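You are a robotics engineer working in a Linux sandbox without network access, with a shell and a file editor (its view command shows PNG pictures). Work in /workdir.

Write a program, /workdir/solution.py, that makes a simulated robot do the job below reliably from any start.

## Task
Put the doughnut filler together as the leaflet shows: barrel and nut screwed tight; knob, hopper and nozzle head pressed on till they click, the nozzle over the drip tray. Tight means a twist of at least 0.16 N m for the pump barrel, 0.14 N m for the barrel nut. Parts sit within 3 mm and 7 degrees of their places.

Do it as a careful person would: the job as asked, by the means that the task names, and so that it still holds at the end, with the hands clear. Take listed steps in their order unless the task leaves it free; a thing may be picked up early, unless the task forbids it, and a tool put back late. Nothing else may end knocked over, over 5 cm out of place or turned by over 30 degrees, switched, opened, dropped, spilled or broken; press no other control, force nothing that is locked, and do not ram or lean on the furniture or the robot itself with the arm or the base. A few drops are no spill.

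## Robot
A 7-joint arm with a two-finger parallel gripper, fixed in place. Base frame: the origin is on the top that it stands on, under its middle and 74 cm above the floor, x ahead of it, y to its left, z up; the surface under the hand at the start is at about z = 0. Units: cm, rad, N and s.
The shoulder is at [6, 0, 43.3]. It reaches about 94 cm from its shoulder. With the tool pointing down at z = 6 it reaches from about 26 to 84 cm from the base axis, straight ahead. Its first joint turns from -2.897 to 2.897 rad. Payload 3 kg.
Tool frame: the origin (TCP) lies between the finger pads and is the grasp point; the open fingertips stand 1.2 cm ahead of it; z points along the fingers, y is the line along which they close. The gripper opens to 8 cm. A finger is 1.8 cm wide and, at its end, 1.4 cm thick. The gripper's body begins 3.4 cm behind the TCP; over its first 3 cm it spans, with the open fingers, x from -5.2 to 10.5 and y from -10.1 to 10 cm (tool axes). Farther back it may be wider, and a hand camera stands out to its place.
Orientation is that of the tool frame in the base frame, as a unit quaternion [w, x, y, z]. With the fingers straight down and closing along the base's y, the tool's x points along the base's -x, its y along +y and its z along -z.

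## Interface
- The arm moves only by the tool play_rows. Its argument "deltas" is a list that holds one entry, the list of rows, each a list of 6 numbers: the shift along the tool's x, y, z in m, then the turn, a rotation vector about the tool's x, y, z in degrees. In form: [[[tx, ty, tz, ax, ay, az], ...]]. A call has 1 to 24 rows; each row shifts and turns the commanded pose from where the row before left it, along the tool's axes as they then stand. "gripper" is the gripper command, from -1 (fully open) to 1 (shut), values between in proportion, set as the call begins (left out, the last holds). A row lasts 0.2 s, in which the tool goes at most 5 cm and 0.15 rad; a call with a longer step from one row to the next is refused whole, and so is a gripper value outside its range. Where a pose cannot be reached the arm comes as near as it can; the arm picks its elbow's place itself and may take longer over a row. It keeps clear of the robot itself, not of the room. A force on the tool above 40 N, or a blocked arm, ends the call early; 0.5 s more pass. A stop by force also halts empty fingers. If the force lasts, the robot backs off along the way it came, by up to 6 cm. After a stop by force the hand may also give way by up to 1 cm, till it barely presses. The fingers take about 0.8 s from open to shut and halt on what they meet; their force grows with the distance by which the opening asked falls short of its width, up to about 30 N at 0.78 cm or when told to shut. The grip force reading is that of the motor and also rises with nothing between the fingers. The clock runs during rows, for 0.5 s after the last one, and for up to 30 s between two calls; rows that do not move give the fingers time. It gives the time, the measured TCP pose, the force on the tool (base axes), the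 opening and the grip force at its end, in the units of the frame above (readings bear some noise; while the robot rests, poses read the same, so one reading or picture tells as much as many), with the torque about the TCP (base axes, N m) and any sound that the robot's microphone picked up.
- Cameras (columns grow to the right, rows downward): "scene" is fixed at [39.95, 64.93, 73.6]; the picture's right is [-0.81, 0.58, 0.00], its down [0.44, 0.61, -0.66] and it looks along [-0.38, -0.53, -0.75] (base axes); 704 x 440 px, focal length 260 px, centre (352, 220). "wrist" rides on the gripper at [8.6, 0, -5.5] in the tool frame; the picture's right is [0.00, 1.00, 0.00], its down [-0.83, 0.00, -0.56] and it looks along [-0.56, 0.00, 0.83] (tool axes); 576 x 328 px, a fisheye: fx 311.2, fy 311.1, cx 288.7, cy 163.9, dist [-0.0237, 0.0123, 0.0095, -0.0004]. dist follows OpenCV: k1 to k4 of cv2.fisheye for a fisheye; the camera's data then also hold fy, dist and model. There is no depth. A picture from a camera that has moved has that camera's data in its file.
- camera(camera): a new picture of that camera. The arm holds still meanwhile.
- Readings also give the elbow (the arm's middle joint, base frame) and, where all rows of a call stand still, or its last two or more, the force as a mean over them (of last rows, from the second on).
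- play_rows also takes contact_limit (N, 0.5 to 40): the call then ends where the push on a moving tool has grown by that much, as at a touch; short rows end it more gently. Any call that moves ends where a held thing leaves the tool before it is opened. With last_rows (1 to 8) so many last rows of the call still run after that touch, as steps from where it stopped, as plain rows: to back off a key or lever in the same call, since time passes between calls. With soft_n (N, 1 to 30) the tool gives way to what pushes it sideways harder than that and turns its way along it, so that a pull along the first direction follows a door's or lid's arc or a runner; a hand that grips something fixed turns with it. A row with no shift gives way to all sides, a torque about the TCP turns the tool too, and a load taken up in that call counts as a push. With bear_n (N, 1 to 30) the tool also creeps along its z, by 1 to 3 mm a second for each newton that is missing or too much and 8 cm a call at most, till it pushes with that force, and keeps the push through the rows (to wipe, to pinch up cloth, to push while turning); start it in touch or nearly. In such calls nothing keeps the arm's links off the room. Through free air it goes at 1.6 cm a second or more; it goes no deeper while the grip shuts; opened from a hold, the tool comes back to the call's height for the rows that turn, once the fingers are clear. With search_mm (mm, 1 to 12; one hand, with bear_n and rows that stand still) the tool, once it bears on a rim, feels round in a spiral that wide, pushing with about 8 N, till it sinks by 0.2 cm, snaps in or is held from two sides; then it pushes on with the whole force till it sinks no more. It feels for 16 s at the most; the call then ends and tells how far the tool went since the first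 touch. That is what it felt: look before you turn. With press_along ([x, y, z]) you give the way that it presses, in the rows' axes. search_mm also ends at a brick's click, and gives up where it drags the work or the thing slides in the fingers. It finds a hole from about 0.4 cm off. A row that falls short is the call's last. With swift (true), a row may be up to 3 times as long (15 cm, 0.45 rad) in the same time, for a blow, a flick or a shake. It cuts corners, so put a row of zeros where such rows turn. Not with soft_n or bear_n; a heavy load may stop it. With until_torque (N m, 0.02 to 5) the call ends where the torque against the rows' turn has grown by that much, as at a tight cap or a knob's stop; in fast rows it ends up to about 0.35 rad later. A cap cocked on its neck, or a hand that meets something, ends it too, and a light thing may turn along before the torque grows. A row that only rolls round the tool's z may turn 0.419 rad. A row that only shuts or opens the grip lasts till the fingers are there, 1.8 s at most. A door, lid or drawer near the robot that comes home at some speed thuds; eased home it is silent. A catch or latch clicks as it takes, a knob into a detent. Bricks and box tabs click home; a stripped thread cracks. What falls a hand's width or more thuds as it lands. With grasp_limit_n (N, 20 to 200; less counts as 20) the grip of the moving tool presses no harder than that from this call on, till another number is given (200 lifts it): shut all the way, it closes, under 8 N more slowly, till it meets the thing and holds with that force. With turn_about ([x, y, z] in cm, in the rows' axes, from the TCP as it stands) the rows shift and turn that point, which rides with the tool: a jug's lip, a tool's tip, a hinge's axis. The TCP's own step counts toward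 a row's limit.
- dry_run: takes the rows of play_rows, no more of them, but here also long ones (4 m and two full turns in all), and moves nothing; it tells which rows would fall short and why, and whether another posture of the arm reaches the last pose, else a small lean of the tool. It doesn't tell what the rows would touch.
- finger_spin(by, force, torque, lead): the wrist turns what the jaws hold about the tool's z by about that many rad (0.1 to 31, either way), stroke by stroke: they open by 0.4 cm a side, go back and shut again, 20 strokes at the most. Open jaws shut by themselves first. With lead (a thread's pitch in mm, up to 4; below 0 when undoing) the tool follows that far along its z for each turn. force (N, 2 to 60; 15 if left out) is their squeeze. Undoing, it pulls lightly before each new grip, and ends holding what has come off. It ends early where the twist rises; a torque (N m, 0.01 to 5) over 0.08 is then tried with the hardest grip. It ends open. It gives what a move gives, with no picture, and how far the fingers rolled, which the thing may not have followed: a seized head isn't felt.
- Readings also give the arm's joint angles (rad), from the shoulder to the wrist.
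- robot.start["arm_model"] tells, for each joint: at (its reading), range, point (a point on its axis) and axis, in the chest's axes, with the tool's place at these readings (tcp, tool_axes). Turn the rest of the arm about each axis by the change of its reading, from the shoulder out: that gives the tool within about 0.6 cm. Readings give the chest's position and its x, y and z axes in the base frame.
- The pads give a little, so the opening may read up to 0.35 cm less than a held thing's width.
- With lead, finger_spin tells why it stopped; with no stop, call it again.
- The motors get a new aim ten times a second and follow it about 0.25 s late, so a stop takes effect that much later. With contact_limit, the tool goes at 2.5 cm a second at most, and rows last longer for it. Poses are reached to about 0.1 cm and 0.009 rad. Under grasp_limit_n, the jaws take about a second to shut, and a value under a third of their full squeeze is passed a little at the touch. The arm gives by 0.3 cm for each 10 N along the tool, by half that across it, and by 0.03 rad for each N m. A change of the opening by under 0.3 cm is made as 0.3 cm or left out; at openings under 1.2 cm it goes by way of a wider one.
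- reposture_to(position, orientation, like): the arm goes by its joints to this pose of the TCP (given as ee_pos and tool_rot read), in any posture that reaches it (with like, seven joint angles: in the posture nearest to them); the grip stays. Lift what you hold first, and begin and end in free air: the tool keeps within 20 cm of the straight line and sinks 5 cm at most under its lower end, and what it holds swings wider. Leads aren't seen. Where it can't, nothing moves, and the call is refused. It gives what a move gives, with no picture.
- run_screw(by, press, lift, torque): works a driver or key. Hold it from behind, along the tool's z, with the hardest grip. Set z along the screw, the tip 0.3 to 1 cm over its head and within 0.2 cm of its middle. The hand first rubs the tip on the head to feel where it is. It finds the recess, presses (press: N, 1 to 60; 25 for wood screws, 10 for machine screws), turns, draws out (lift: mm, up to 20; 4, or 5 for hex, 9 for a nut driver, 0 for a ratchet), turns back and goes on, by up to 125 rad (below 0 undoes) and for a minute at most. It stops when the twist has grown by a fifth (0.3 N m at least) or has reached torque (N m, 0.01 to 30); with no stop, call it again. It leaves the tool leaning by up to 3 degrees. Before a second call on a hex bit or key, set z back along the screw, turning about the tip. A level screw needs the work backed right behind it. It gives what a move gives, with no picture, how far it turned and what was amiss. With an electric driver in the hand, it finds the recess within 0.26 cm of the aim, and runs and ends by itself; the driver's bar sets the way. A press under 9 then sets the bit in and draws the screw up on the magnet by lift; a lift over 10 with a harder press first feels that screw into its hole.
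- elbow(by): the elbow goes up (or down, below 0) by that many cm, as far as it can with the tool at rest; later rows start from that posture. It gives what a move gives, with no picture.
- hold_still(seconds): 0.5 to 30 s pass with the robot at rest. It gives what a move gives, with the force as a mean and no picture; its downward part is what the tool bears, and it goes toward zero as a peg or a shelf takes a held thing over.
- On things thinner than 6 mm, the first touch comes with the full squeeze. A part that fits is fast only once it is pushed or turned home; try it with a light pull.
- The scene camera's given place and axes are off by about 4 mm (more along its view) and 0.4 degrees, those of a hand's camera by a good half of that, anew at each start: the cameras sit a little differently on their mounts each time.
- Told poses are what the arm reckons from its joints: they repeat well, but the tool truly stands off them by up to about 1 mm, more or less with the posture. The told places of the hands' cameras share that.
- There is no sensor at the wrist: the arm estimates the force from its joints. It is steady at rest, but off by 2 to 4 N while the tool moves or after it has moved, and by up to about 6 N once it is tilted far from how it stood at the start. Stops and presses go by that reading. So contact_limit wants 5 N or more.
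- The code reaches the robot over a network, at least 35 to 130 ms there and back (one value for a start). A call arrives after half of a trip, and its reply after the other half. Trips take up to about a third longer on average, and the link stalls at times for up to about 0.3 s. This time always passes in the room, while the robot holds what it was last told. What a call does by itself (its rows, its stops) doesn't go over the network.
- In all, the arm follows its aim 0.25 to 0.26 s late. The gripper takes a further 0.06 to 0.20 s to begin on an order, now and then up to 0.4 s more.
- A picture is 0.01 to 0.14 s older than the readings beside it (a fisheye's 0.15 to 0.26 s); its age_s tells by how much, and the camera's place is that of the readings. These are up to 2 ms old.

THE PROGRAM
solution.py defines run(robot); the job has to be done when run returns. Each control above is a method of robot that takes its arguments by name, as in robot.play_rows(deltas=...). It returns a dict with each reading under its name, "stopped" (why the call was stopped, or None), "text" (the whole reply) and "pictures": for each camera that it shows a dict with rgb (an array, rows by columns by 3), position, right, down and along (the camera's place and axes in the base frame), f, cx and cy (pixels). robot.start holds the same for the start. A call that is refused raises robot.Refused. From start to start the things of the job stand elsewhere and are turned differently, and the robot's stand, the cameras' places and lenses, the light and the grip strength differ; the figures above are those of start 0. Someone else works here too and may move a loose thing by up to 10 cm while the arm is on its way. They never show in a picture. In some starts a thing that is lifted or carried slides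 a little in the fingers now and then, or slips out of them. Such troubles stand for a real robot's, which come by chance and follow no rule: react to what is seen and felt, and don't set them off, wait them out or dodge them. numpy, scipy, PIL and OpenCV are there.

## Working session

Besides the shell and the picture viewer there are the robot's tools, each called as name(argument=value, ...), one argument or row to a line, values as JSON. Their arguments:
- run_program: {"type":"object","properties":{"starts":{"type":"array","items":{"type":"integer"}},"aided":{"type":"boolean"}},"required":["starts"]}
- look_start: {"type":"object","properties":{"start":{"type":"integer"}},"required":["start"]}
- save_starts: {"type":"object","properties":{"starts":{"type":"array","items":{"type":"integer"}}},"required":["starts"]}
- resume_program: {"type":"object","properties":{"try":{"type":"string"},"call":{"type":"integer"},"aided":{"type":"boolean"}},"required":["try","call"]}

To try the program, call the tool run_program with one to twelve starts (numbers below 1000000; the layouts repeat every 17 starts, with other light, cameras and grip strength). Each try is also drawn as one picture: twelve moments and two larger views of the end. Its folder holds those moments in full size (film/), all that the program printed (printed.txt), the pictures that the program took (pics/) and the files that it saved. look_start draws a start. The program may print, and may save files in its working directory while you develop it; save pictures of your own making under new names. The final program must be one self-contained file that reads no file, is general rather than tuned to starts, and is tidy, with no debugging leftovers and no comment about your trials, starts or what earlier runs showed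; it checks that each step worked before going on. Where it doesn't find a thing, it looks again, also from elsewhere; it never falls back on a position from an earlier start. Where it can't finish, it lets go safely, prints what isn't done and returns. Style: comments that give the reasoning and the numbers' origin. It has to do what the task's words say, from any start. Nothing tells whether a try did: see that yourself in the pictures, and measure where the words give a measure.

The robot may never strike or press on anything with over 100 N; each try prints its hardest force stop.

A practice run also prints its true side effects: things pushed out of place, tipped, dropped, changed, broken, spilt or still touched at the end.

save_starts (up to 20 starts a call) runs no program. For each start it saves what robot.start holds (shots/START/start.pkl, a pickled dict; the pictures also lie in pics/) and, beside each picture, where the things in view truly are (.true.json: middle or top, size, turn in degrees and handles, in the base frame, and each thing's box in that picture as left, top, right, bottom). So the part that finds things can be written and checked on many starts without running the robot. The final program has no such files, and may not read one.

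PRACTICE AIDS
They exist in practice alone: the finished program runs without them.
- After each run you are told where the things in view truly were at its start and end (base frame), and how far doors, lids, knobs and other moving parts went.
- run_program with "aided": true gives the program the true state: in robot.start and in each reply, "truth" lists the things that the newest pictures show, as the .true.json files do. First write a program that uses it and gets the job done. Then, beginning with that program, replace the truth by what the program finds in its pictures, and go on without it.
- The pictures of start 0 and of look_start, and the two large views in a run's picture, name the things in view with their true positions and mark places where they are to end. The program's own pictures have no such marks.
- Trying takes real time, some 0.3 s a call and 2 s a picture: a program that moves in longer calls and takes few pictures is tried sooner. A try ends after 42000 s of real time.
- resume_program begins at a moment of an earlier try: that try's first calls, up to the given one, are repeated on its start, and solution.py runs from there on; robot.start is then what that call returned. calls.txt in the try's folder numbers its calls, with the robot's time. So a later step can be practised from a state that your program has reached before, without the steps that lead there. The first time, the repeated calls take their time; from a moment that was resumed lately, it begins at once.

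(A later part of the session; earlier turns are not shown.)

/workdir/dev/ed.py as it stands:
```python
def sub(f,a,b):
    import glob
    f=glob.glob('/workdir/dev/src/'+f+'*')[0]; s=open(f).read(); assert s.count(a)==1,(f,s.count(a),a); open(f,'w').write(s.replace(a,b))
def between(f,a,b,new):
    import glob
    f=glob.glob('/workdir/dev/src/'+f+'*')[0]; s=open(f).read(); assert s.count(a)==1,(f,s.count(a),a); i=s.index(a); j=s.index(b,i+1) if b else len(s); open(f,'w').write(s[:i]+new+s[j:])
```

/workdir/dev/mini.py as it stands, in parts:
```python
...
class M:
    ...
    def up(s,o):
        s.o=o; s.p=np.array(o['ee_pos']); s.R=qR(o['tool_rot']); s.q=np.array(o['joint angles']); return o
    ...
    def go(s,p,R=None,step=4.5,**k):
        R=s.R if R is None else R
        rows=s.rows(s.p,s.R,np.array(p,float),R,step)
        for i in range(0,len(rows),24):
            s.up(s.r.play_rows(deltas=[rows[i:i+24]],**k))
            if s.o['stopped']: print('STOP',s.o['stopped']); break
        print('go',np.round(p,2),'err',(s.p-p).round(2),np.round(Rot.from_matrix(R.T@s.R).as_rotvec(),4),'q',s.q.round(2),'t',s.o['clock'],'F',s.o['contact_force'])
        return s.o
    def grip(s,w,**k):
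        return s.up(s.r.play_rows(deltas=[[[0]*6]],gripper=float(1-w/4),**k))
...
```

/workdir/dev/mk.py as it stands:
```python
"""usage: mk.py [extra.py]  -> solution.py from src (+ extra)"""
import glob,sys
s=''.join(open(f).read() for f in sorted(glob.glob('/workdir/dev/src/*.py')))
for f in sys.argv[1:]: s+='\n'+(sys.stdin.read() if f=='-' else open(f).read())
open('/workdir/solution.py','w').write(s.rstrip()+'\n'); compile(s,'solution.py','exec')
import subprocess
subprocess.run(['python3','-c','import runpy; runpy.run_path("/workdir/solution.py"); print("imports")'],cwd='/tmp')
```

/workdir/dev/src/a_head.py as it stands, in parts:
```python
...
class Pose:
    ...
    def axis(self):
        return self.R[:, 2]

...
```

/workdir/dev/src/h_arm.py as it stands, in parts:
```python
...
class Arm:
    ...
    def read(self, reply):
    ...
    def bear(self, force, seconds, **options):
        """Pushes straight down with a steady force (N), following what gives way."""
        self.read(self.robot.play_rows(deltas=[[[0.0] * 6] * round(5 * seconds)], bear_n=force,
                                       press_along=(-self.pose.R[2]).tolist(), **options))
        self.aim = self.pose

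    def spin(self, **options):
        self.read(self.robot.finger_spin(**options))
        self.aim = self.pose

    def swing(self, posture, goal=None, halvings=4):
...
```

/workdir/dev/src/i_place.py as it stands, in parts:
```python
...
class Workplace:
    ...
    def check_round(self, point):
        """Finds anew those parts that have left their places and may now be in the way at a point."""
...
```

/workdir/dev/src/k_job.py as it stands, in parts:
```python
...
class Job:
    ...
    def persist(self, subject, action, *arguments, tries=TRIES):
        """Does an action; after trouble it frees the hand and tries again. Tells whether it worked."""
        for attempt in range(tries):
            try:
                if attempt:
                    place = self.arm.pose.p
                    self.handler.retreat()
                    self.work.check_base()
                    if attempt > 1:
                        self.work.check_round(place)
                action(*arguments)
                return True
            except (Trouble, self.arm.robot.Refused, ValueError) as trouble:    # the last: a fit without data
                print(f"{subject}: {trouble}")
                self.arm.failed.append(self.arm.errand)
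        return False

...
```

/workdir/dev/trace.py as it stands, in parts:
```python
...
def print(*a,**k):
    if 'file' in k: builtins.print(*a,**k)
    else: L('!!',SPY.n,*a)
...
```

resume_program(
  try="045_start111",
  call=545,
  aided=true,
)

```text
start 111: the program ran to its end; ended at 1012 s after 8 calls; force stops 0; side effects: none; picture: runs/047_start111/film.png
truly, at the start (base frame, cm): filler base middle [37.3, 32.4, 3.7], turned 2.0 degrees; valve middle [46.5, 46.2, 1.8], turned -11.0 degrees; seal ring middle [-0.6, 38.7, 1.0], turned 71.0 degrees; valve middle [51.3, 16.9, 1.8], turned -67.0 degrees; seal ring middle [-6.5, 30.3, 0.9], turned -11.0 degrees; hopper lid middle [78.7, 37.5, 2.2], turned 18.0 degrees; spring middle [61.4, 21.6, 3.1], turned 166.0 degrees; piston middle [76.1, 8.7, 4.5], turned 63.0 degrees; dose ring middle [68.2, 31.2, 1.1], turned -90.0 degrees; hopper middle [16.9, 50.3, 5.5], turned 166.0 degrees; nozzle head middle [19.6, 62.9, 2.3], turned -123.0 degrees; pump barrel middle [64.4, 40.1, 2.5], turned 135.0 degrees; barrel nut middle [66.2, 12.1, 0.8], turned 167.0 degrees; pump knob middle [28.2, 48.9, 1.5], turned -91.0 degrees
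truly, at the end (base frame, cm): filler base middle [37.3, 32.4, 3.7], turned 2.0 degrees; seal ring middle [28.4, 35.7, 5.7], turned -166.0 degrees; seal ring middle [47.1, 36.3, 5.7], turned -28.0 degrees; hopper lid middle [78.7, 37.5, 2.2], turned 18.0 degrees; spring middle [39.2, 36.1, 9.0], turned -28.0 degrees; piston middle [39.1, 36.0, 16.0], turned 155.0 degrees; dose ring middle [39.1, 35.9, 14.9], turned 18.0 degrees; hopper middle [28.4, 35.6, 11.6], turned -12.0 degrees; nozzle head middle [47.2, 33.5, 8.7], turned 2.0 degrees; pump barrel middle [39.0, 35.9, 9.5], turned 108.0 degrees; barrel nut middle [39.0, 35.9, 13.5], turned 163.0 degrees; drying mat middle [68.3, 34.9, 0.3], turned 0.0 degrees; leaflet middle [60.9, 60.1, 13.3], turned 1.0 degrees; drying mat middle [6.0, 28.3, 0.3], turned -7.0 degrees
a [([47.2, 33.5, 8.7], 4)]
go [47.19 36.48 12.88] err [-0.01  0.01  0.06] [0. 0. 0.] q [ 0.62  0.6   0.11  2.05 -0.14  0.68 -3.17] t 1006.8 F [0.7, 0.0, 0.3]
STOP stopped in row 11: the force on the tool changed by as much as was asked; the commanded pose now lies on the row's line, as far along as the tool got
go [47.19 36.48 11.22] err [0.02 0.08 0.88] [0. 0. 0.] q [ 0.61  0.62  0.11  2.04 -0.15  0.66 -3.17] t 1009.8 F [-0.1, -0.5, 1.8]
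b [([47.2, 33.5, 8.7], 4)]
go [47.19 36.48 12.88] err [-0.07 -0.08 -0.04] [0. 0. 0.] q [ 0.61  0.6   0.12  2.05 -0.15  0.67 -3.17] t 1010.8 F [-1.1, -0.6, -1.2]
go [47.19 36.48 14.88] err [-0.05  0.01 -0.03] [0. 0. 0.] q [ 0.6   0.56  0.13  2.06 -0.14  0.71 -3.17] t 1011.6 F [-0.5, -0.3, -1.7]
c [([47.2, 33.5, 8.7], 4)]
```

```bash
cd /workdir && (cat dev/mini.py; cat <<'E'

def run(robot):
    m=M(robot)
    def tr(tag):
        o=robot.camera(camera='scene'); print(tag,[(t['centre'],t['tilt']) for t in o['truth'] if 'nozzle' in t['name']])
    tr('a')
    o=m.up(robot.play_rows(deltas=[[[0]*6]*8],bear_n=28,press_along=(-m.R[2]*[.7,.7,1]).tolist())); print(o['ee_pos'],o['contact_force'],o.get('heard'))
    tr('b'); m.grip(5.4); m.go(m.p+[0,0,4]); tr('c')
E
) > solution.py
```

```text
(no output)
```

resume_program(
  try="045_start111",
  call=542,
  aided=true,
)

```text
start 111: the program ran to its end; ended at 1005 s after 6 calls; force stops 0; side effects: none; picture: runs/048_start111/film.png
truly, at the start (base frame, cm): filler base middle [37.3, 32.4, 3.7], turned 2.0 degrees; valve middle [46.5, 46.2, 1.8], turned -11.0 degrees; seal ring middle [-0.6, 38.7, 1.0], turned 71.0 degrees; valve middle [51.3, 16.9, 1.8], turned -67.0 degrees; seal ring middle [-6.5, 30.3, 0.9], turned -11.0 degrees; hopper lid middle [78.7, 37.5, 2.2], turned 18.0 degrees; spring middle [61.4, 21.6, 3.1], turned 166.0 degrees; piston middle [76.1, 8.7, 4.5], turned 63.0 degrees; dose ring middle [68.2, 31.2, 1.1], turned -90.0 degrees; hopper middle [16.9, 50.3, 5.5], turned 166.0 degrees; nozzle head middle [19.6, 62.9, 2.3], turned -123.0 degrees; pump barrel middle [64.4, 40.1, 2.5], turned 135.0 degrees; barrel nut middle [66.2, 12.1, 0.8], turned 167.0 degrees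; pump knob middle [28.2, 48.9, 1.5], turned -91.0 degrees
truly, at the end (base frame, cm): filler base middle [37.3, 32.4, 3.7], turned 2.0 degrees; seal ring middle [28.4, 35.7, 5.7], turned -166.0 degrees; seal ring middle [47.1, 36.3, 5.7], turned -28.0 degrees; hopper lid middle [78.7, 37.5, 2.2], turned 18.0 degrees; spring middle [39.2, 36.1, 9.0], turned -28.0 degrees; piston middle [39.1, 36.0, 16.0], turned 155.0 degrees; dose ring middle [39.1, 35.9, 14.9], turned 18.0 degrees; hopper middle [28.4, 35.6, 11.6], turned -12.0 degrees; nozzle head middle [47.2, 33.4, 8.5], turned 2.0 degrees; pump barrel middle [39.0, 35.9, 9.5], turned 108.0 degrees; barrel nut middle [39.0, 35.9, 13.5], turned 163.0 degrees; drying mat middle [68.3, 34.9, 0.3], turned 0.0 degrees; leaflet middle [60.9, 60.1, 13.3], turned 1.0 degrees; drying mat middle [6.0, 28.3, 0.3], turned -7.0 degrees
a []
[47.06, 36.33, 9.55] [-9.0, -7.6, 25.9] snap
b []
go [47.06 36.33 13.56] err [-0.15 -0.1  -1.24] [-0.0003 -0.0089  0.    ] q [ 0.63  0.61  0.1   2.06 -0.13  0.65 -3.17] t 1004.5 F [-0.1, -0.1, -0.5]
c []
```

```bash
cd /workdir && python3 - <<'E'
exec(open('dev/ed.py').read())
sub('h_','''        """Pushes straight down with a steady force (N), following what gives way."""
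        self.read(self.robot.play_rows(deltas=[[[0.0] * 6] * round(5 * seconds)], bear_n=force,
                                       press_along=(-self.pose.R[2]).tolist(), **options))
''','''        """Pushes straight down with a steady force (N), following what gives way.

        The arm yields twice as much along the tool as across it, which would take a leaning
        hand sideways and cock the part; so the push is aimed a little toward the tool's axis.
        """
        along = -self.pose.R[2] * [0.7, 0.7, 1]
        self.read(self.robot.play_rows(deltas=[[[0.0] * 6] * round(5 * seconds)], bear_n=force,
                                       press_along=along.tolist(), **options))
''')
sub('k_','''                    if attempt > 1:
                        self.work.check_round(place)
''','''                    self.work.check_round(place)
''')
E
grep -E '.{121,}' dev/src/*.py; python3 dev/mk.py; python3 -m pyflakes solution.py 2>&1 | head; cat dev/src/i_place.py
```

```text
imports
python3.13: No module named pyflakes
# ------------------------------------------------------------ looking round

# Scores of a fit: bare table and wrong things stay under LIKELY, a clear sight is above SURE.
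LIKELY, SURE = 0.33, 0.5
# Shares of a shape's edges: an empty place shows less than BARE, a thing in good contrast more than SEEN.
BARE, SEEN = 0.3, 0.42


class Workplace:
    """What is known of the things on the table, and the looking that finds it out."""

    def __init__(self, arm):
        self.arm = arm
        self.table = Table(View(arm.robot.start["pictures"]["scene"]), arm.pose.p)
        # Big and plain things come first: what they cover cannot then be taken for a small one.
        self.things = [Thing(STAND, Pose(), loose=False)]
        self.things += [Thing(shape, loose=False) for shape in (LEAFLET, BASE, MAT, MAT)]
        self.things += [Thing(shape) for shape in (LID, HOPPER, BARREL, SEAL, SEAL, DOSE, NOZZLE, PISTON,
                                                   NUT, KNOB, VALVE, VALVE, SPRING)]
        self.base, self.fitted = self.things[2], []

    def loose(self):
        return [t for t in self.things if t.loose]

    def known(self, *without):
        return [t for t in self.things if t.pose and t not in without]

    def room(self, *without, work=None):
        return Room(self.arm, self.table, self.known(*without), work)

    def search(self, views, thing):
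        """A search among the other things; mats and what lies on them do not rule each other out."""
        others = [t for t in self.known(thing) if t.shape is not MAT or thing.shape is MAT]
        return Search(views, self.table, [(t.shape, t.pose) for t in others])

    def survey(self):
        """Pictures of the whole table from two arcs, with the hand above the leaflet's 27 cm."""
        arm, views = self.arm, []
        foot = arm.kinematics.shoulder * [1, 1, 0]
        inner, outer = ([35], -0.5, range(-90, 91, 30)), (range(62, 45, -2), -0.25, range(100, -101, -20))
        for radii, pitch, angles in (inner, outer):
            across = self.table.pose.R[:, self.table.half.argmin()]
            ahead = bearing(across * np.sign(across @ (self.table.pose.p - foot)))
            for yaw in ahead + np.radians(angles):
                room = self.room()
                for radius in radii:
                    tool = Pose(foot + heading(yaw) * radius + EZ * 32, hand_axes(yaw, pitch))
                    approach = room.approach(tool, arm.width, 0)
                    if approach.cost < 1:
                        arm.travel(room, approach)
                        views.append(arm.look())
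                        self.table.add(views[-1])
                        break
        return views

    def look_at(self, thing, target, earlier=(), pitches=(0.15, -0.15, -0.45)):
        """A clear, close picture of a point of a thing, from another side than the earlier ones."""
        arm, room, options = self.arm, self.room(), []
        others = self.room(thing)
        for rank, pitch in enumerate(pitches):
            for yaw in spaced(0, 2 * np.pi, 0.35):
                tool = Pose(R=hand_axes(yaw, pitch))
                camera = tool @ arm.camera
                tool = tool.shifted(target - camera.p)
                nearest = max(18, (room.lowest(tool) - room.safe_height) / camera.axis[2])
                sight = others.tree.query(target - camera.axis * np.arange(2.5, nearest)[:, None])[0].min()
                alike = sum(ramp(angle_between(camera.axis, unit(target - v.camera.p)), 0.8, 0) for v in earlier)
                options += [(0.5 * rank + 3 * ramp(sight, 2.0, 0.7) + 4 * alike + extra / 6,
                             tool.shifted(-camera.axis * (nearest + extra))) for extra in (0, 6, 12)]
        best, least = None, np.inf
        for cost, tool in sorted(options, key=lambda option: option[0]):
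            approach = room.approach(tool, arm.width, 0, limit=least - cost)
            if approach.tool:
                cost += approach.cost + 0.3 * np.abs(approach.posture - arm.joints).max()
                if cost < least:
                    best, least = approach, cost
        if best is None:
            raise OutOfReach(f"the {thing.shape.name} cannot be looked at from anywhere")
        arm.travel(room, best)
        return arm.look()

    def identify(self, things, views):
        """Looks for these things all over the table; gives those that it is not sure of."""
        doubtful = []
        for thing in things:
            thing.pose = None
        for thing in things:
            found = self.search(views, thing).find(thing.shape)
            thing.pose, *thing.leads = [f.pose for f in found if f.score >= found[0].score / 2] or [None]
            if not found or found[0].score < SURE:
                doubtful.append(thing)
        return doubtful

    def take_stock(self):
        self.arm.rise(max(0, 32 - self.arm.aim.p[2]))
        self.arm.mount = Pose()
        views = self.survey()
        self.identify([t for t in self.things if t.shape in (LEAFLET, BASE, MAT)], views)
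        if not self.base.pose:
            raise Trouble("the filler base is nowhere to be seen")
        self.measure_base()
        for view in views:
            view.camera = view.camera @ self.arm.mount
        for thing in self.identify(self.loose(), views):
            self.locate(thing)

    def move_base(self, pose):
        shift = pose @ self.base.pose.inverse
        for thing in [self.base, *self.fitted]:
            thing.pose = shift @ thing.pose

    def measure_base(self):
        """Fits the base and the camera's true place on the hand: views from all sides must agree."""
        base, views = self.base, []
        for i in range(6):
            port = base.pose.place((INLET, PUMP, OUTLET)[i % 3])
            views.append(self.look_at(base, port, views, (0.2, -0.1) if i % 2 else (-0.3, 0)))
            views[-1].screens = self.fitted
        for reach in (0.8, 0.3):
            flat = Pose(base.pose.p * [1, 1, 0], turn(EZ * bearing(base.pose.R[:, 0])))
            sighting = Sighting(BASE, flat, views, [0.5, 0.5, 0.005, 1e-4, 1e-4, 0.03])
            (pose,), error = fit_together([sighting], reach, [0.3] * 3 + [0.005] * 3)
            self.move_base(pose)
            self.arm.mount = self.arm.mount @ error
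            for view in views:
                view.camera = view.camera @ error

    def check_base(self):
        """Makes sure that the base has not been moved; else finds and measures it anew."""
        base, views = self.base, []
        if not base.pose:
            return
        for port in (INLET, OUTLET):
            views.append(self.look_at(base, base.pose.place(port), views))
        if not self.shows(views, base, 0.2):
            found = self.search(self.survey(), base).find(BASE, base.pose.p, 15)
            if not found:
                raise Trouble("the filler base is nowhere to be seen")
            self.move_base(found[0].pose)
            self.measure_base()

    def check_round(self, point):
        """Finds anew those parts that have left their places and may now be in the way at a point."""
        for thing in self.loose():
            if not thing.pose or thing.astray or thing.middle[2] > thing.shape.reach + 1:
                continue    # not at rest on the table, so it is sought in its own turn
            # The hand is 10 cm wide to each side, and a part may have been moved by as much.
            near = np.linalg.norm((thing.middle - point)[:2]) < 20 + thing.shape.reach
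            if near and not self.shows([self.look_at(thing, thing.middle)], thing, 1.0):
                self.locate(thing)

    def settled(self, shape, pose, views):
        """The pose fitted anew; a part that all but stands upright on the ground is known to stand flat."""
        ground = self.room().ground(pose.place(shape.cloud[shape.cloud[:, 2] == 0]))
        height = min(set(ground), key=lambda z: abs(z - pose.p[2]))
        if pose.tilt > 0.06 or abs(height - pose.p[2]) > 0.5:
            return fit(shape, pose, views, [0.2, 0.2, 0.1, 0.03, 0.03, 0.1], 0.2)
        flat = Pose([*pose.place(shape.middle)[:2], height], swing(pose.axis, EZ) @ pose.R)
        return fit(shape, flat, views, [0.2, 0.2, 0.002, 1e-4, 1e-4, 0.1], 0.2)

    def inspect(self, thing, guess, again=True):
        """The part's best fit in close pictures of a place, taken from three sides."""
        shape, views = thing.shape, []
        target = guess.place(shape.middle)
        try:
            for _ in range(3):
                views.append(self.look_at(thing, target, views))
        except OutOfReach:
            if len(views) < 2:
                return Found(0.0, None)
        search = self.search(views, thing)
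        found = [search.refine(shape, guess), *search.find(shape, target, 2 + shape.reach / 3)]
        if max(f.score for f in found) < SURE:
            found += search.find(shape, target, 14)
        # In doubt a part is upright; but an upright nut's few edges also match one that is upside down.
        favoured = -EZ if shape is NUT else EZ
        best = max(found, key=lambda f: f.score + 0.05 * (angle_between(f.pose.axis, favoured) < 0.35))
        if thing.astray and best.score < SURE:
            match = edge_match(shape, best.pose, views) if best.score > LIKELY else 0
            odd = EdgeSearch(views, self.known(thing)).find(shape, target, 12)
            best = odd if odd.score > max(SURE, match) else best
        if again and np.linalg.norm(best.pose.place(shape.middle) - target) > 3 and best.score > LIKELY / 2:
            closer = self.inspect(thing, best.pose, again=False)
            if closer.pose:
                return closer
        return Found(best.score, self.settled(shape, best.pose, views))

    def locate(self, thing):
        """Finds a part exactly: where it was last seen, else at other likely places, else anywhere.

        A faint match is believed only after a new look round has shown no better one.
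        """
        best = Found(0.0, None)
        for anew in (False, True):
            if anew or not thing.pose:
                self.identify(self.loose(), self.survey())
            guesses, visited = [thing.pose, *thing.leads], []
            if thing.astray and not anew:
                guesses += [self.base.pose @ Pose([x, 0, 3]) for x in (-6.5, 6.5)]
            if anew and thing.shape.colour == "black":      # from afar it hardly shows on a mat
                guesses[2:2] = [t.pose @ Pose([x, 0, 0.5]) for t in self.known() if t.shape is MAT for x in (-6, 6)]
            for guess in filter(None, guesses):
                place = guess.place(thing.shape.middle)
                unseen = all(np.linalg.norm(place - p) > 5 for p in visited)
                if unseen and best.score < SURE and len(visited) < (7 if anew else 4):
                    visited.append(place)
                    best = max(best, self.inspect(thing, guess), key=lambda f: f.score)
            thing.leads = []
            if best.score > (LIKELY if anew else (LIKELY + SURE) / 2):
                thing.pose, thing.astray = best.pose, False
                return
        raise Trouble("it is nowhere to be seen")

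    def shows(self, views, thing, within=0.4, least=SEEN):
        """Whether the views show a thing within so many cm of where it is thought to be."""
        arm, shape = self.arm, thing.shape
        in_hand = [Thing(arm.held.shape, arm.pose @ arm.held.pose)] if arm.held else []
        for view in views:
            view.screens = [t for t in self.known(thing) if t.shape is not MAT] + in_hand
        if share_in_sight(shape, thing.pose, views) < 0.5:
            return True     # hidden from here, so nothing speaks against it
        pose = fit(shape, thing.pose, views, [0.3, 0.3, 0.01, 0.003, 0.003, 0.02], 0.4)
        return edge_match(shape, pose, views) > least and pose.gap(thing.pose)[0] < within

    def sight_on(self, thing, seat, highest):
        """How well two pictures show a part on the upright line through its seat, and how high."""
        views = []
        for _ in range(2):
            views.append(self.look_at(thing, seat.place(1.5 * thing.shape.middle), views))
            views[-1].screens = [self.base, *self.fitted]
        return fit_height(thing.shape, seat, views, -0.2, highest)
```

run_program(
  starts=[200,201,202,203,204,205,206,207,208],
)

```text
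start 200: the program ran to its end; ended at 1114 s after 587 calls; force stops 1, the hardest at 57 N; side effects: none; picture: runs/049_start200/film.png
truly, at the start (base frame, cm): filler base middle [49.0, -3.3, 3.7], turned -144.0 degrees; valve middle [41.4, 8.4, 1.8], turned 160.0 degrees; seal ring middle [76.7, -2.9, 0.5], turned -22.0 degrees; valve middle [32.2, -13.6, 2.3], turned 159.0 degrees; seal ring middle [59.5, 38.4, 1.0], turned -119.0 degrees; hopper lid middle [25.9, -30.9, 2.2], turned -132.0 degrees; spring middle [15.0, -39.8, 2.6], turned 149.0 degrees; piston middle [21.4, 8.4, 4.5], turned -117.0 degrees; dose ring middle [24.7, -19.9, 1.1], turned 67.0 degrees; hopper middle [84.2, 34.7, 3.9], turned -147.0 degrees; nozzle head middle [66.4, 18.9, 2.8], turned -11.0 degrees; pump barrel middle [15.8, -25.9, 2.5], turned -101.0 degrees; barrel nut middle [3.2, -31.2, 0.8], turned -7.0 degrees; pump knob middle [70.2, 3.5, 1.5], turned -139.0 degrees; leaflet middle [44.9, -39.8, 13.3], turned -136.0 degrees; drying mat middle [24.8, -22.5, 0.3], turned -132.0 degrees
truly, at the end (base frame, cm): filler base middle [49.0, -3.3, 3.7], turned -144.0 degrees; seal ring middle [43.2, -11.9, 5.7], turned -122.0 degrees; seal ring middle [58.3, -1.0, 5.7], turned -24.0 degrees; hopper lid middle [58.2, -1.1, 18.1], turned 98.0 degrees; spring middle [49.6, -7.3, 9.0], turned 125.0 degrees; piston middle [49.6, -7.2, 16.0], turned 114.0 degrees; dose ring middle [49.6, -7.3, 14.9], turned -4.0 degrees; hopper middle [58.2, -1.0, 11.6], turned 102.0 degrees; nozzle head middle [41.5, -9.6, 8.4], turned -144.0 degrees; pump barrel middle [49.6, -7.2, 9.5], turned -169.0 degrees; barrel nut middle [49.6, -7.2, 13.5], turned 58.0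 degrees; pump knob middle [49.6, -7.2, 21.0], turned 122.0 degrees; drying mat middle [63.9, 26.8, 0.3], turned -119.0 degrees
The filler is put together.

start 201: the program ran to its end; ended at 1335 s after 663 calls; force stops 0; side effects: none; picture: runs/049_start201/film.png
truly, at the start (base frame, cm): filler base middle [21.9, 23.3, 3.7], turned -45.0 degrees; valve middle [16.7, 8.0, 1.8], turned -57.0 degrees; seal ring middle [-9.9, 60.1, 0.5], turned -128.0 degrees; valve middle [41.3, 23.9, 1.8], turned 45.0 degrees; seal ring middle [-19.7, 44.9, 0.5], turned -168.0 degrees; hopper lid middle [39.9, 9.8, 2.2], turned 164.0 degrees; spring middle [21.3, 40.5, 2.6], turned 124.0 degrees; piston middle [47.6, -17.8, 4.5], turned 64.0 degrees; dose ring middle [35.5, -1.0, 1.1], turned -46.0 degrees; hopper middle [7.8, 59.0, 6.0], turned -64.0 degrees; nozzle head middle [34.2, 30.2, 2.3], turned 66.0 degrees; pump barrel middle [18.1, -9.8, 2.0], turned 59.0 degrees; barrel nut middle [46.5, -1.0, 1.3], turned -49.0 degrees; pump knob middle [35.7, 42.3, 1.5], turned 165.0 degrees; drying mat middle [2.5, 46.3, 0.3], turned -45.0 degrees
truly, at the end (base frame, cm): filler base middle [21.9, 23.3, 3.7], turned -45.0 degrees; seal ring middle [18.3, 32.0, 5.7], turned 34.0 degrees; seal ring middle [31.4, 18.8, 5.7], turned -141.0 degrees; hopper lid middle [18.2, 32.1, 18.1], turned -121.0 degrees; spring middle [25.7, 24.5, 9.0], turned 108.0 degrees; piston middle [25.7, 24.5, 16.0], turned 153.0 degrees; dose ring middle [25.7, 24.5, 14.9], turned -16.0 degrees; hopper middle [18.2, 32.0, 11.6], turned -123.0 degrees; nozzle head middle [29.4, 16.8, 8.4], turned -44.0 degrees; pump barrel middle [25.7, 24.5, 9.5], turned -79.0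 degrees; barrel nut middle [25.7, 24.5, 13.5], turned -3.0 degrees; pump knob middle [25.7, 24.5, 21.0], turned 105.0 degrees; drying mat middle [2.5, 46.3, 0.3], turned -45.0 degrees; leaflet middle [60.4, 26.3, 13.3], turned -45.0 degrees
seal ring: it is no longer where it was seen
The filler is put together.

start 202: the program ran to its end; ended at 1285 s after 647 calls; force stops 0; side effects: none; picture: runs/049_start202/film.png
truly, at the start (base frame, cm): filler base middle [33.9, 7.5, 3.7], turned -43.0 degrees; valve middle [25.6, 25.3, 2.3], turned -53.0 degrees; seal ring middle [1.1, 46.6, 0.5], turned -126.0 degrees; valve middle [50.4, 18.8, 1.8], turned 3.0 degrees; seal ring middle [8.6, 37.6, 1.0], turned -41.0 degrees; hopper lid middle [67.5, -9.5, 2.2], turned -45.0 degrees; spring middle [54.5, 6.5, 1.2], turned -135.0 degrees; piston middle [42.8, 16.7, 4.5], turned -124.0 degrees; dose ring middle [46.3, -34.9, 0.6], turned -69.0 degrees; hopper middle [22.9, 44.5, 6.0], turned -81.0 degrees; nozzle head middle [45.5, 26.5, 2.3], turned 132.0 degrees; pump barrel middle [45.9, -9.5, 2.5], turned -5.0 degrees; barrel nut middle [76.3, -19.8, 0.8], turned 180.0 degrees; pump knob middle [17.0, 28.3, 2.0], turned -45.0 degrees; leaflet middle [78.2, 7.6, 13.3], turned -42.0 degrees
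truly, at the end (base frame, cm): filler base middle [33.9, 7.5, 3.7], turned -43.0 degrees; seal ring middle [43.6, 3.4, 5.7], turned 11.0 degrees; seal ring middle [30.0, 16.0, 5.7], turned 17.0 degrees; hopper lid middle [30.0, 16.1, 18.1], turned 17.0 degrees; spring middle [37.6, 9.0, 9.0], turned 34.0 degrees; piston middle [37.7, 8.8, 16.0], turned -159.0 degrees; dose ring middle [37.6, 8.8, 14.9], turned -6.0 degrees; hopper middle [29.9, 16.1, 11.6], turned -163.0 degrees; nozzle head middle [41.6, 1.3, 8.4], turned -42.0 degrees; pump barrel middle [37.6, 8.8, 9.5], turned 17.0 degrees; barrel nut middle [37.6, 8.8, 13.5], turned -44.0 degrees; pump knob middle [37.7, 8.8, 21.0], turned -132.0 degrees; drying mat middle [16.6, 32.2, 0.3], turned -45.0 degrees
piston: it slipped out of the fingers
nozzle head: it is no longer where it was seen
The filler is put together.

start 203: the program ran to its end; ended at 1443 s after 756 calls; force stops 1, the hardest at 40 N; side effects: none; picture: runs/049_start203/film.png
truly, at the start (base frame, cm): filler base middle [34.2, 9.5, 3.7], turned -49.0 degrees; valve middle [39.2, 35.6, 1.8], turned 42.0 degrees; seal ring middle [9.9, 25.5, 1.0], turned -45.0 degrees; valve middle [42.8, -4.7, 0.8], turned 39.0 degrees; hopper lid middle [73.2, -18.4, 2.0], turned -25.0 degrees; spring middle [56.4, 6.6, 2.6], turned -173.0 degrees; piston middle [47.2, -33.8, 4.5], turned -100.0 degrees; dose ring middle [40.2, -16.7, 0.6], turned -128.0 degrees; hopper middle [5.4, 46.1, 3.9], turned 93.0 degrees; nozzle head middle [28.0, 46.4, 2.2], turned 125.0 degrees; pump barrel middle [51.6, -9.0, 2.5], turned 48.0 degrees; barrel nut middle [63.3, -8.9, 1.3], turned -66.0 degrees; pump knob middle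 [25.2, -3.8, 1.5], turned -88.0 degrees; drying mat middle [16.6, 32.2, 0.3], turned -45.0 degrees
truly, at the end (base frame, cm): filler base middle [34.3, 9.5, 3.7], turned -49.0 degrees; seal ring middle [31.1, 18.4, 5.7], turned -93.0 degrees; seal ring middle [43.5, 4.4, 5.7], turned 161.0 degrees; hopper lid middle [31.2, 18.4, 18.1], turned -104.0 degrees; spring middle [38.1, 10.4, 9.0], turned -162.0 degrees; piston middle [38.1, 10.4, 16.0], turned -47.0 degrees; dose ring middle [38.1, 10.4, 14.9], turned -87.0 degrees; hopper middle [31.1, 18.4, 11.6], turned -66.0 degrees; nozzle head middle [41.3, 2.5, 8.4], turned -49.0 degrees; pump barrel middle [38.1, 10.4, 9.5], turned 42.0 degrees; barrel nut middle [38.1, 10.4, 13.5], turned -85.0 degrees; pump knob middle [38.1, 10.4, 21.0], turned -91.0 degrees; drying mat middle [16.6, 32.2, 0.3], turned -45.0 degrees
seal ring: the arm was stopped: the held thing left the tool; the commanded pose is now the measured one
The filler is put together.

start 204: the program ran to its end; ended at 1342 s after 676 calls; force stops 0; side effects: none; picture: runs/049_start204/film.png
truly, at the start (base frame, cm): filler base middle [29.6, 12.7, 3.7], turned -89.0 degrees; valve middle [44.1, 26.5, 1.8], turned -100.0 degrees; seal ring middle [35.6, 39.9, 1.0], turned 20.0 degrees; valve middle [43.8, 0.7, 1.8], turned 179.0 degrees; seal ring middle [19.9, 51.6, 1.0], turned -80.0 degrees; hopper lid middle [33.6, -19.9, 2.2], turned -157.0 degrees; spring middle [16.1, -27.4, 2.6], turned 137.0 degrees; piston middle [23.7, -26.2, 5.0], turned 27.0 degrees; dose ring middle [16.4, 9.0, 0.6], turned -38.0 degrees; hopper middle [34.2, 56.0, 6.0], turned -93.0 degrees; nozzle head middle [43.1,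 14.7, 2.3], turned 166.0 degrees; pump barrel middle [46.7, -9.9, 2.4], turned -22.0 degrees; barrel nut middle [32.3, -37.9, 0.8], turned -85.0 degrees; pump knob middle [50.6, 17.0, 1.5], turned -158.0 degrees; leaflet middle [61.4, -14.0, 13.3], turned -90.0 degrees; drying mat middle [34.5, -19.0, 0.3], turned -90.0 degrees
truly, at the end (base frame, cm): filler base middle [29.6, 12.7, 3.7], turned -89.0 degrees; seal ring middle [33.1, 21.6, 5.7], turned 140.0 degrees; seal ring middle [33.3, 2.9, 5.7], turned -180.0 degrees; hopper lid middle [33.1, 21.5, 18.1], turned -97.0 degrees; spring middle [33.3, 10.9, 9.0], turned -102.0 degrees; piston middle [33.2, 10.9, 16.0], turned 102.0 degrees; dose ring middle [33.2, 10.9, 14.9], turned -29.0 degrees; hopper middle [33.0, 21.6, 11.6], turned -172.0 degrees; nozzle head middle [30.4, 2.9, 8.4], turned -89.0 degrees; pump barrel middle [33.1, 11.0, 9.5], turned 76.0 degrees; barrel nut middle [33.1, 11.0, 13.5], turned -27.0 degrees; pump knob middle [33.2, 10.9, 21.0], turned 157.0 degrees; drying mat middle [30.6, 45.3, 0.3], turned -80.0 degrees
nozzle head: it is no longer where it was seen
hopper: it slipped out of the fingers
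The filler is put together.

start 205: the program ran to its end; ended at 1325 s after 716 calls; force stops 0; side effects: none; picture: runs/049_start205/film.png
truly, at the start (base frame, cm): filler base middle [37.2, 9.3, 3.7], turned -42.0 degrees; valve middle [37.8, -9.3, 1.8], turned -63.0 degrees; seal ring middle [11.0, 47.9, 1.0], turned -73.0 degrees; valve middle [68.2, -14.4, 2.3], turned -46.0 degrees; seal ring middle [3.4, 34.6, 1.0], turned -42.0 degrees; hopper lid middle [63.7, -22.6, 2.2], turned -116.0 degrees; spring middle [49.4, 17.8, 2.6], turned -30.0 degrees; piston middle [60.2, -6.7, 5.0], turned -25.0 degrees; dose ring middle [45.9, -7.3, 1.1], turned 141.0 degrees; hopper middle [22.2, 40.9, 6.0], turned 137.0 degrees; nozzle head middle [32.8, 38.9, 2.8], turned 133.0 degrees; pump barrel middle [40.5, -34.5, 2.0], turned -39.0 degrees; barrel nut middle [49.2, -17.7, 1.2], turned 120.0 degrees; pump knob middle [20.5, 1.5, 1.5], turned -142.0 degrees; leaflet middle [76.3, 10.2, 13.3], turned -45.0 degrees; drying mat middle [60.6, -9.4, 0.3], turned -45.0 degrees
truly, at the end (base frame, cm): filler base middle [37.2, 9.3, 3.7], turned -42.0 degrees; seal ring middle [46.9, 5.3, 5.7], turned -102.0 degrees; seal ring middle [33.1, 17.8, 5.7], turned -100.0 degrees; hopper lid middle [33.0, 17.8, 18.1], turned -97.0 degrees; spring middle [41.0, 10.7, 9.0], turned 34.0 degrees; piston middle [40.9, 10.7, 16.0], turned -10.0 degrees; dose ring middle [40.9, 10.8, 14.9], turned -27.0 degrees; hopper middle [33.0, 17.8, 11.6], turned 21.0 degrees; nozzle head middle [44.9, 3.2, 8.4], turned -42.0 degrees; pump barrel middle [40.9, 10.7, 9.5], turned -57.0 degrees; barrel nut middle [40.9, 10.7, 13.5], turned 105.0 degrees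; pump knob middle [40.9, 10.7, 21.0], turned 71.0 degrees; drying mat middle [15.7, 36.3, 0.3], turned -42.0 degrees
nozzle head: it slipped out of the fingers
hopper lid: it slipped out of the fingers
The filler is put together.

start 206: the program ran to its end; ended at 1692 s after 876 calls; force stops 1, the hardest at 40 N; side effects: none; picture: runs/049_start206/film.png
truly, at the start (base frame, cm): filler base middle [37.0, 2.6, 3.7], turned -38.0 degrees; valve middle [43.4, 28.6, 1.8], turned -175.0 degrees; seal ring middle [24.1, 21.0, 1.0], turned 142.0 degrees; valve middle [43.0, -24.1, 2.3], turned 74.0 degrees; seal ring middle [30.3, 25.2, 1.0], turned -141.0 degrees; hopper lid middle [65.6, -30.4, 2.2], turned 74.0 degrees; spring middle [22.9, -11.4, 2.6], turned -10.0 degrees; piston middle [32.6, -17.2, 4.5], turned -104.0 degrees; dose ring middle [58.6, -21.4, 1.1], turned -83.0 degrees; hopper middle [21.9, 35.3, 6.0], turned 56.0 degrees; nozzle head middle [-5.8, 29.8, 2.3], turned -161.0 degrees; pump barrel middle [44.1, 15.3, 2.0], turned -58.0 degrees; barrel nut middle [54.1, -11.5, 1.3], turned -16.0 degrees; pump knob middle [11.3, 29.7, 2.0], turned 66.0 degrees; drying mat middle [58.2, -20.9, 0.3], turned -30.0 degrees
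truly, at the end (base frame, cm): filler base middle [37.0, 2.5, 3.7], turned -38.0 degrees; seal ring middle [32.2, 10.7, 5.7], turned 180.0 degrees; seal ring middle [47.0, -0.7, 5.7], turned 31.0 degrees; hopper lid middle [32.2, 10.6, 18.1], turned -68.0 degrees; piston middle [40.6, 4.2, 16.0], turned -81.0 degrees; dose ring middle [40.6, 4.2, 14.9], turned -47.0 degrees; hopper middle [32.2, 10.7, 11.6], turned -24.0 degrees; nozzle head middle [45.2, -2.9, 8.4], turned -38.0 degrees; pump barrel middle [40.6, 4.2, 9.5], turned -123.0 degrees; barrel nut middle [40.6, 4.2, 13.5], turned -10.0 degrees; pump knob middle [40.6, 4.2, 21.0], turned -167.0 degrees; drying mat middle [16.2, 24.2, 0.3], turned -45.0 degrees
seal ring: it is not seen in its place
seal ring: it did not go down its stub
The filler is put together.

start 207: the program ran to its end; ended at 1230 s after 641 calls; force stops 0; side effects: none; picture: runs/049_start207/film.png
truly, at the start (base frame, cm): filler base middle [38.2, 3.6, 3.7], turned -54.0 degrees; valve middle [42.0, 18.7, 1.8], turned -143.0 degrees; seal ring middle [8.4, 38.8, 0.8], turned 121.0 degrees; valve middle [72.2, -25.8, 1.8], turned 176.0 degrees; seal ring middle [39.2, 33.1, 0.5], turned 56.0 degrees; hopper lid middle [76.8, -16.5, 2.2], turned -154.0 degrees; spring middle [47.9, 21.0, 2.6], turned -156.0 degrees; piston middle [29.7, -13.7, 4.5], turned 114.0 degrees; dose ring middle [52.9, -24.0, 1.0], turned -67.0 degrees; hopper middle [50.5, 36.5, 5.5], turned -36.0 degrees; nozzle head middle [21.1, 34.7, 2.8], turned -146.0 degrees; pump barrel middle [62.2, -16.5, 2.5], turned 40.0 degrees; barrel nut middle [54.2, -13.0, 1.3], turned -21.0 degrees; pump knob middle [24.1, 46.8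, 1.5], turned 36.0 degrees; drying mat middle [62.6, -13.8, 0.3], turned -45.0 degrees; leaflet middle [79.4, 6.4, 13.3], turned -46.0 degrees
truly, at the end (base frame, cm): filler base middle [38.2, 3.5, 3.7], turned -54.0 degrees; seal ring middle [46.9, -2.3, 5.7], turned 126.0 degrees; seal ring middle [35.9, 12.8, 5.7], turned -163.0 degrees; hopper lid middle [35.9, 12.7, 18.1], turned 32.0 degrees; spring middle [42.1, 4.1, 9.0], turned 33.0 degrees; piston middle [42.1, 4.2, 16.0], turned 170.0 degrees; dose ring middle [42.1, 4.2, 14.9], turned -80.0 degrees; hopper middle [35.9, 12.7, 11.6], turned 149.0 degrees; nozzle head middle [44.6, -4.0, 8.4], turned -52.0 degrees; pump barrel middle [42.1, 4.1, 9.5], turned 159.0 degrees; barrel nut middle [42.1, 4.1, 13.5], turned -2.0 degrees; pump knob middle [42.1, 4.2, 21.0], turned -3.0 degrees; drying mat middle [16.6, 27.7, 0.3], turned -53.0 degrees
pump barrel: it is no longer where it was seen
The filler is put together.

start 208: the program ran to its end; ended at 1618 s after 797 calls; force stops 0; side effects: none; picture: runs/049_start208/film.png
truly, at the start (base frame, cm): filler base middle [34.0, 9.1, 3.7], turned -41.0 degrees; valve middle [13.7, 51.7, 0.8], turned 46.0 degrees; seal ring middle [9.9, 25.5, 1.0], turned -45.0 degrees; valve middle [58.6, -4.6, 2.3], turned -163.0 degrees; seal ring middle [-2.9, 38.6, 0.5], turned 132.0 degrees; hopper lid middle [73.3, -12.4, 2.2], turned -156.0 degrees; spring middle [50.6, 16.9, 2.6], turned 22.0 degrees; piston middle [64.4, -7.4, 5.0], turned -162.0 degrees; dose ring middle [28.8, -17.7, 0.6], turned 10.0 degrees; hopper middle [25.2, 37.3, 6.0], turned -51.0 degrees; nozzle head middle [40.4, 23.5, 2.3], turned 59.0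 degrees; pump barrel middle [54.7, 0.2, 2.5], turned 32.0 degrees; barrel nut middle [34.9, -26.3, 0.8], turned -86.0 degrees; pump knob middle [17.0, 43.3, 2.0], turned -170.0 degrees; drying mat middle [16.6, 32.2, 0.3], turned -45.0 degrees
truly, at the end (base frame, cm): filler base middle [34.0, 9.1, 3.7], turned -41.0 degrees; seal ring middle [29.7, 17.6, 5.7], turned -117.0 degrees; seal ring middle [43.8, 5.3, 5.7], turned 179.0 degrees; hopper lid middle [29.7, 17.5, 18.1], turned 9.0 degrees; spring middle [37.7, 10.5, 9.0], turned -154.0 degrees; piston middle [37.7, 10.5, 16.0], turned -144.0 degrees; dose ring middle [37.7, 10.5, 14.9], turned 82.0 degrees; hopper middle [29.7, 17.5, 11.6], turned -108.0 degrees; nozzle head middle [41.8, 3.1, 8.4], turned -41.0 degrees; pump barrel middle [37.7, 10.5, 9.5], turned -177.0 degrees; barrel nut middle [37.7, 10.5, 13.5], turned -19.0 degrees; pump knob middle [37.7, 10.5, 21.0], turned 119.0 degrees; drying mat middle [16.6, 32.2, 0.3], turned -45.0 degrees
valve: it slipped out of the fingers
valve: it slipped out of the fingers
hopper lid: it slipped out of the fingers
The filler is put together.
```

```bash
cd /workdir && ls runs/049_start200; head -5 runs/049_start200/calls.txt | cut -c1-200; grep -n -i -E 'force|stop' runs/049_start200/calls.txt | cut -c1-200 | head; ls runs/049_start200/pics | wc -l; ls runs/049_start200/pics | tail -4; ls runs/049_start206/film
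```

```text
calls.txt
film
film.png
pics
printed.txt
solution.py
1 0.9 s play_rows
2 4.9 s reposture_to
3 4.9 s camera
4 7.3 s reposture_to
5 7.3 s camera
314
635_wrist.json
635_wrist.png
637_wrist.json
637_wrist.png
00_0s.png
01_35s.png
02_105s.png
03_156s.png
04_235s.png
05_369s.png
06_518s.png
07_861s.png
08_1014s.png
09_1184s.png
10_1460s.png
11_1692s.png
```

View /workdir/runs/049_start206/film.png

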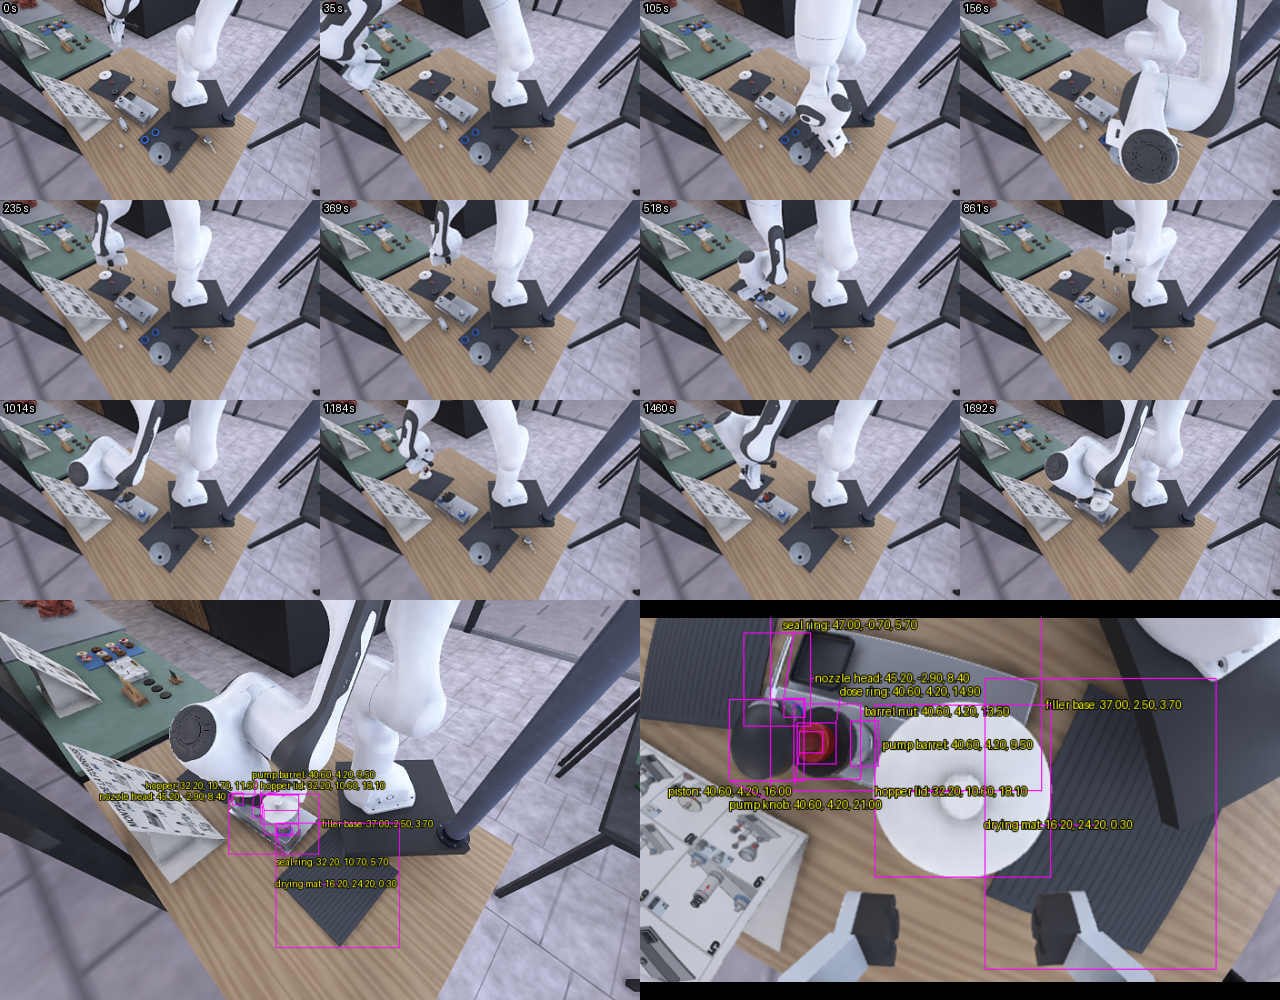

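```bash
cd /workdir && cp solution.py dev/final_049.py && python3 dev/mk.py dev/dbg.py dev/trace.py
```

```text
imports
```

run_program(
  starts=[200,206],
  aided=true,
)

```text
start 200: the program ran to its end; ended at 1092 s after 576 calls; force stops 0; side effects: none; picture: runs/050_start200/film.png
truly, at the start (base frame, cm): filler base middle [49.0, -3.3, 3.7], turned -144.0 degrees; valve middle [41.4, 8.4, 1.8], turned 160.0 degrees; seal ring middle [76.7, -2.9, 0.5], turned -22.0 degrees; valve middle [32.2, -13.6, 2.3], turned 159.0 degrees; seal ring middle [59.5, 38.4, 1.0], turned -119.0 degrees; hopper lid middle [25.9, -30.9, 2.2], turned -132.0 degrees; spring middle [15.0, -39.8, 2.6], turned 149.0 degrees; piston middle [21.4, 8.4, 4.5], turned -117.0 degrees; dose ring middle [24.7, -19.9, 1.1], turned 67.0 degrees; hopper middle [84.2, 34.7, 3.9], turned -147.0 degrees; nozzle head middle [66.4, 18.9, 2.8], turned -11.0 degrees; pump barrel middle [15.8, -25.9, 2.5], turned -101.0 degrees; barrel nut middle [3.2, -31.2, 0.8], turned -7.0 degrees; pump knob middle [70.2, 3.5, 1.5], turned -139.0 degrees; leaflet middle [44.9, -39.8, 13.3], turned -136.0 degrees; drying mat middle [24.8, -22.5, 0.3], turned -132.0 degrees
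truly, at the end (base frame, cm): filler base middle [49.0, -3.4, 3.7], turned -144.0 degrees; seal ring middle [43.1, -12.0, 5.7], turned 179.0 degrees; seal ring middle [58.2, -1.1, 5.7], turned 52.0 degrees; hopper lid middle [58.1, -1.1, 18.1], turned 143.0 degrees; spring middle [49.6, -7.2, 9.0], turned -25.0 degrees; piston middle [49.6, -7.3, 16.0], turned 114.0 degrees; dose ring middle [49.6, -7.3, 15.0], turned -4.0 degrees; hopper middle [58.2, -1.1, 11.6], turned -62.0 degrees; nozzle head middle [41.4, -9.6, 8.4], turned -145.0 degrees; pump barrel middle [49.6, -7.2, 9.5], turned -92.0 degrees; barrel nut middle [49.6, -7.2, 13.6], turned 74.0 degrees; pump knob middle [49.6, -7.3, 21.0], turned 121.0 degrees; drying mat middle [63.9, 26.8, 0.3], turned -119.0 degrees

start 206: the program ran to its end; ended at 1753 s after 908 calls; force stops 0; side effects: none; picture: runs/050_start206/film.png
truly, at the start (base frame, cm): filler base middle [37.0, 2.6, 3.7], turned -38.0 degrees; valve middle [43.4, 28.6, 1.8], turned -175.0 degrees; seal ring middle [24.1, 21.0, 1.0], turned 142.0 degrees; valve middle [43.0, -24.1, 2.3], turned 74.0 degrees; seal ring middle [30.3, 25.2, 1.0], turned -141.0 degrees; hopper lid middle [65.6, -30.4, 2.2], turned 74.0 degrees; spring middle [22.9, -11.4, 2.6], turned -10.0 degrees; piston middle [32.6, -17.2, 4.5], turned -104.0 degrees; dose ring middle [58.6, -21.4, 1.1], turned -83.0 degrees; hopper middle [21.9, 35.3, 6.0], turned 56.0 degrees; nozzle head middle [-5.8, 29.8, 2.3], turned -161.0 degrees; pump barrel middle [44.1, 15.3, 2.0], turned -58.0 degrees; barrel nut middle [54.1, -11.5, 1.3], turned -16.0 degrees; pump knob middle [11.3, 29.7, 2.0], turned 66.0 degrees; drying mat middle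 [58.2, -20.9, 0.3], turned -30.0 degrees
truly, at the end (base frame, cm): filler base middle [37.0, 2.5, 3.7], turned -38.0 degrees; seal ring middle [32.2, 10.7, 5.7], turned -151.0 degrees; seal ring middle [47.0, -0.7, 5.7], turned 29.0 degrees; hopper lid middle [32.1, 10.6, 18.1], turned -69.0 degrees; piston middle [40.6, 4.2, 16.0], turned -79.0 degrees; dose ring middle [40.6, 4.2, 14.9], turned -44.0 degrees; hopper middle [32.2, 10.7, 11.6], turned -25.0 degrees; nozzle head middle [45.1, -2.8, 8.4], turned -39.0 degrees; pump barrel middle [40.6, 4.2, 9.5], turned -82.0 degrees; barrel nut middle [40.6, 4.2, 13.5], turned 2.0 degrees; pump knob middle [40.6, 4.2, 21.0], turned 133.0 degrees; drying mat middle [16.2, 24.2, 0.3], turned -46.0 degrees
```

```bash
cd /workdir && ./sm 050; grep -A9 '== .*barrel nut' runs/050_start200/log.txt | cut -c1-130; grep -E '^==' runs/050_start200/log.txt | tr '\n' ' '; diff <(cut -d' ' -f4 runs/049_start200/calls.txt) <(cut -d' ' -f4 runs/050_start200/calls.txt) | grep -E '^[0-9]' | tr '\n' ' '
```

```text
050_start200: !! 575 The filler is put together.|END 13 575 1091.7|
050_start206: feel 493 [40.18,4.21,18.43] [-0.33,0.01,-0.05]|feel 895 [32.15,10.6,19.4] [-0.11,-0.07,-0.54]|!! 904 The filler is put together.|END 13 904 1753.3|
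== 297 barrel nut 587.6
 insp 304 96 barrel nut 0.75 [  3.15 -31.22   0.8 ] err[-0.05 -0.02 -0.  ] tilt0/0
  shows 97 barrel nut True 0.99 0.14 err[-0.05 -0.02 -0.  ] tilt0/0
  shows 98 barrel nut True 0.99 0.16 err[-0.05 -0.02 -0.  ] tilt0/0
 pick 315 lean41 cost 1.8 0.9 0.0 w4.88 to [49.54 -7.26 13.3 ]
  hand 100 err[-0.    0.05 -0.02] tilt0/0
  shows 100 filler base True 0.94 0.20 err[0.12 0.15 0.4 ] tilt0/0
  rel 321 [49.62 -7.26 13.34] [-2.9, 0.9, 2.0] 
  sight 102 barrel nut 0.95 0.69 err[-0.06 -0.06 -0.6 ] tilt0/0
  stroke 328 25 0.1
== 38 valve 54.8 == 63 valve 113.0 == 88 seal ring 157.6 == 123 seal ring 218.2 == 158 pump barrel 277.9 == 215 spring 447.2 == 242 piston 492.8 == 297 barrel nut 587.6 == 397 dose ring 781.9 == 427 pump knob 835.5 == 455 hopper 881.1 == 517 nozzle head 995.7 == 547 hopper lid 1048.0 398,406d397 504d494 
```

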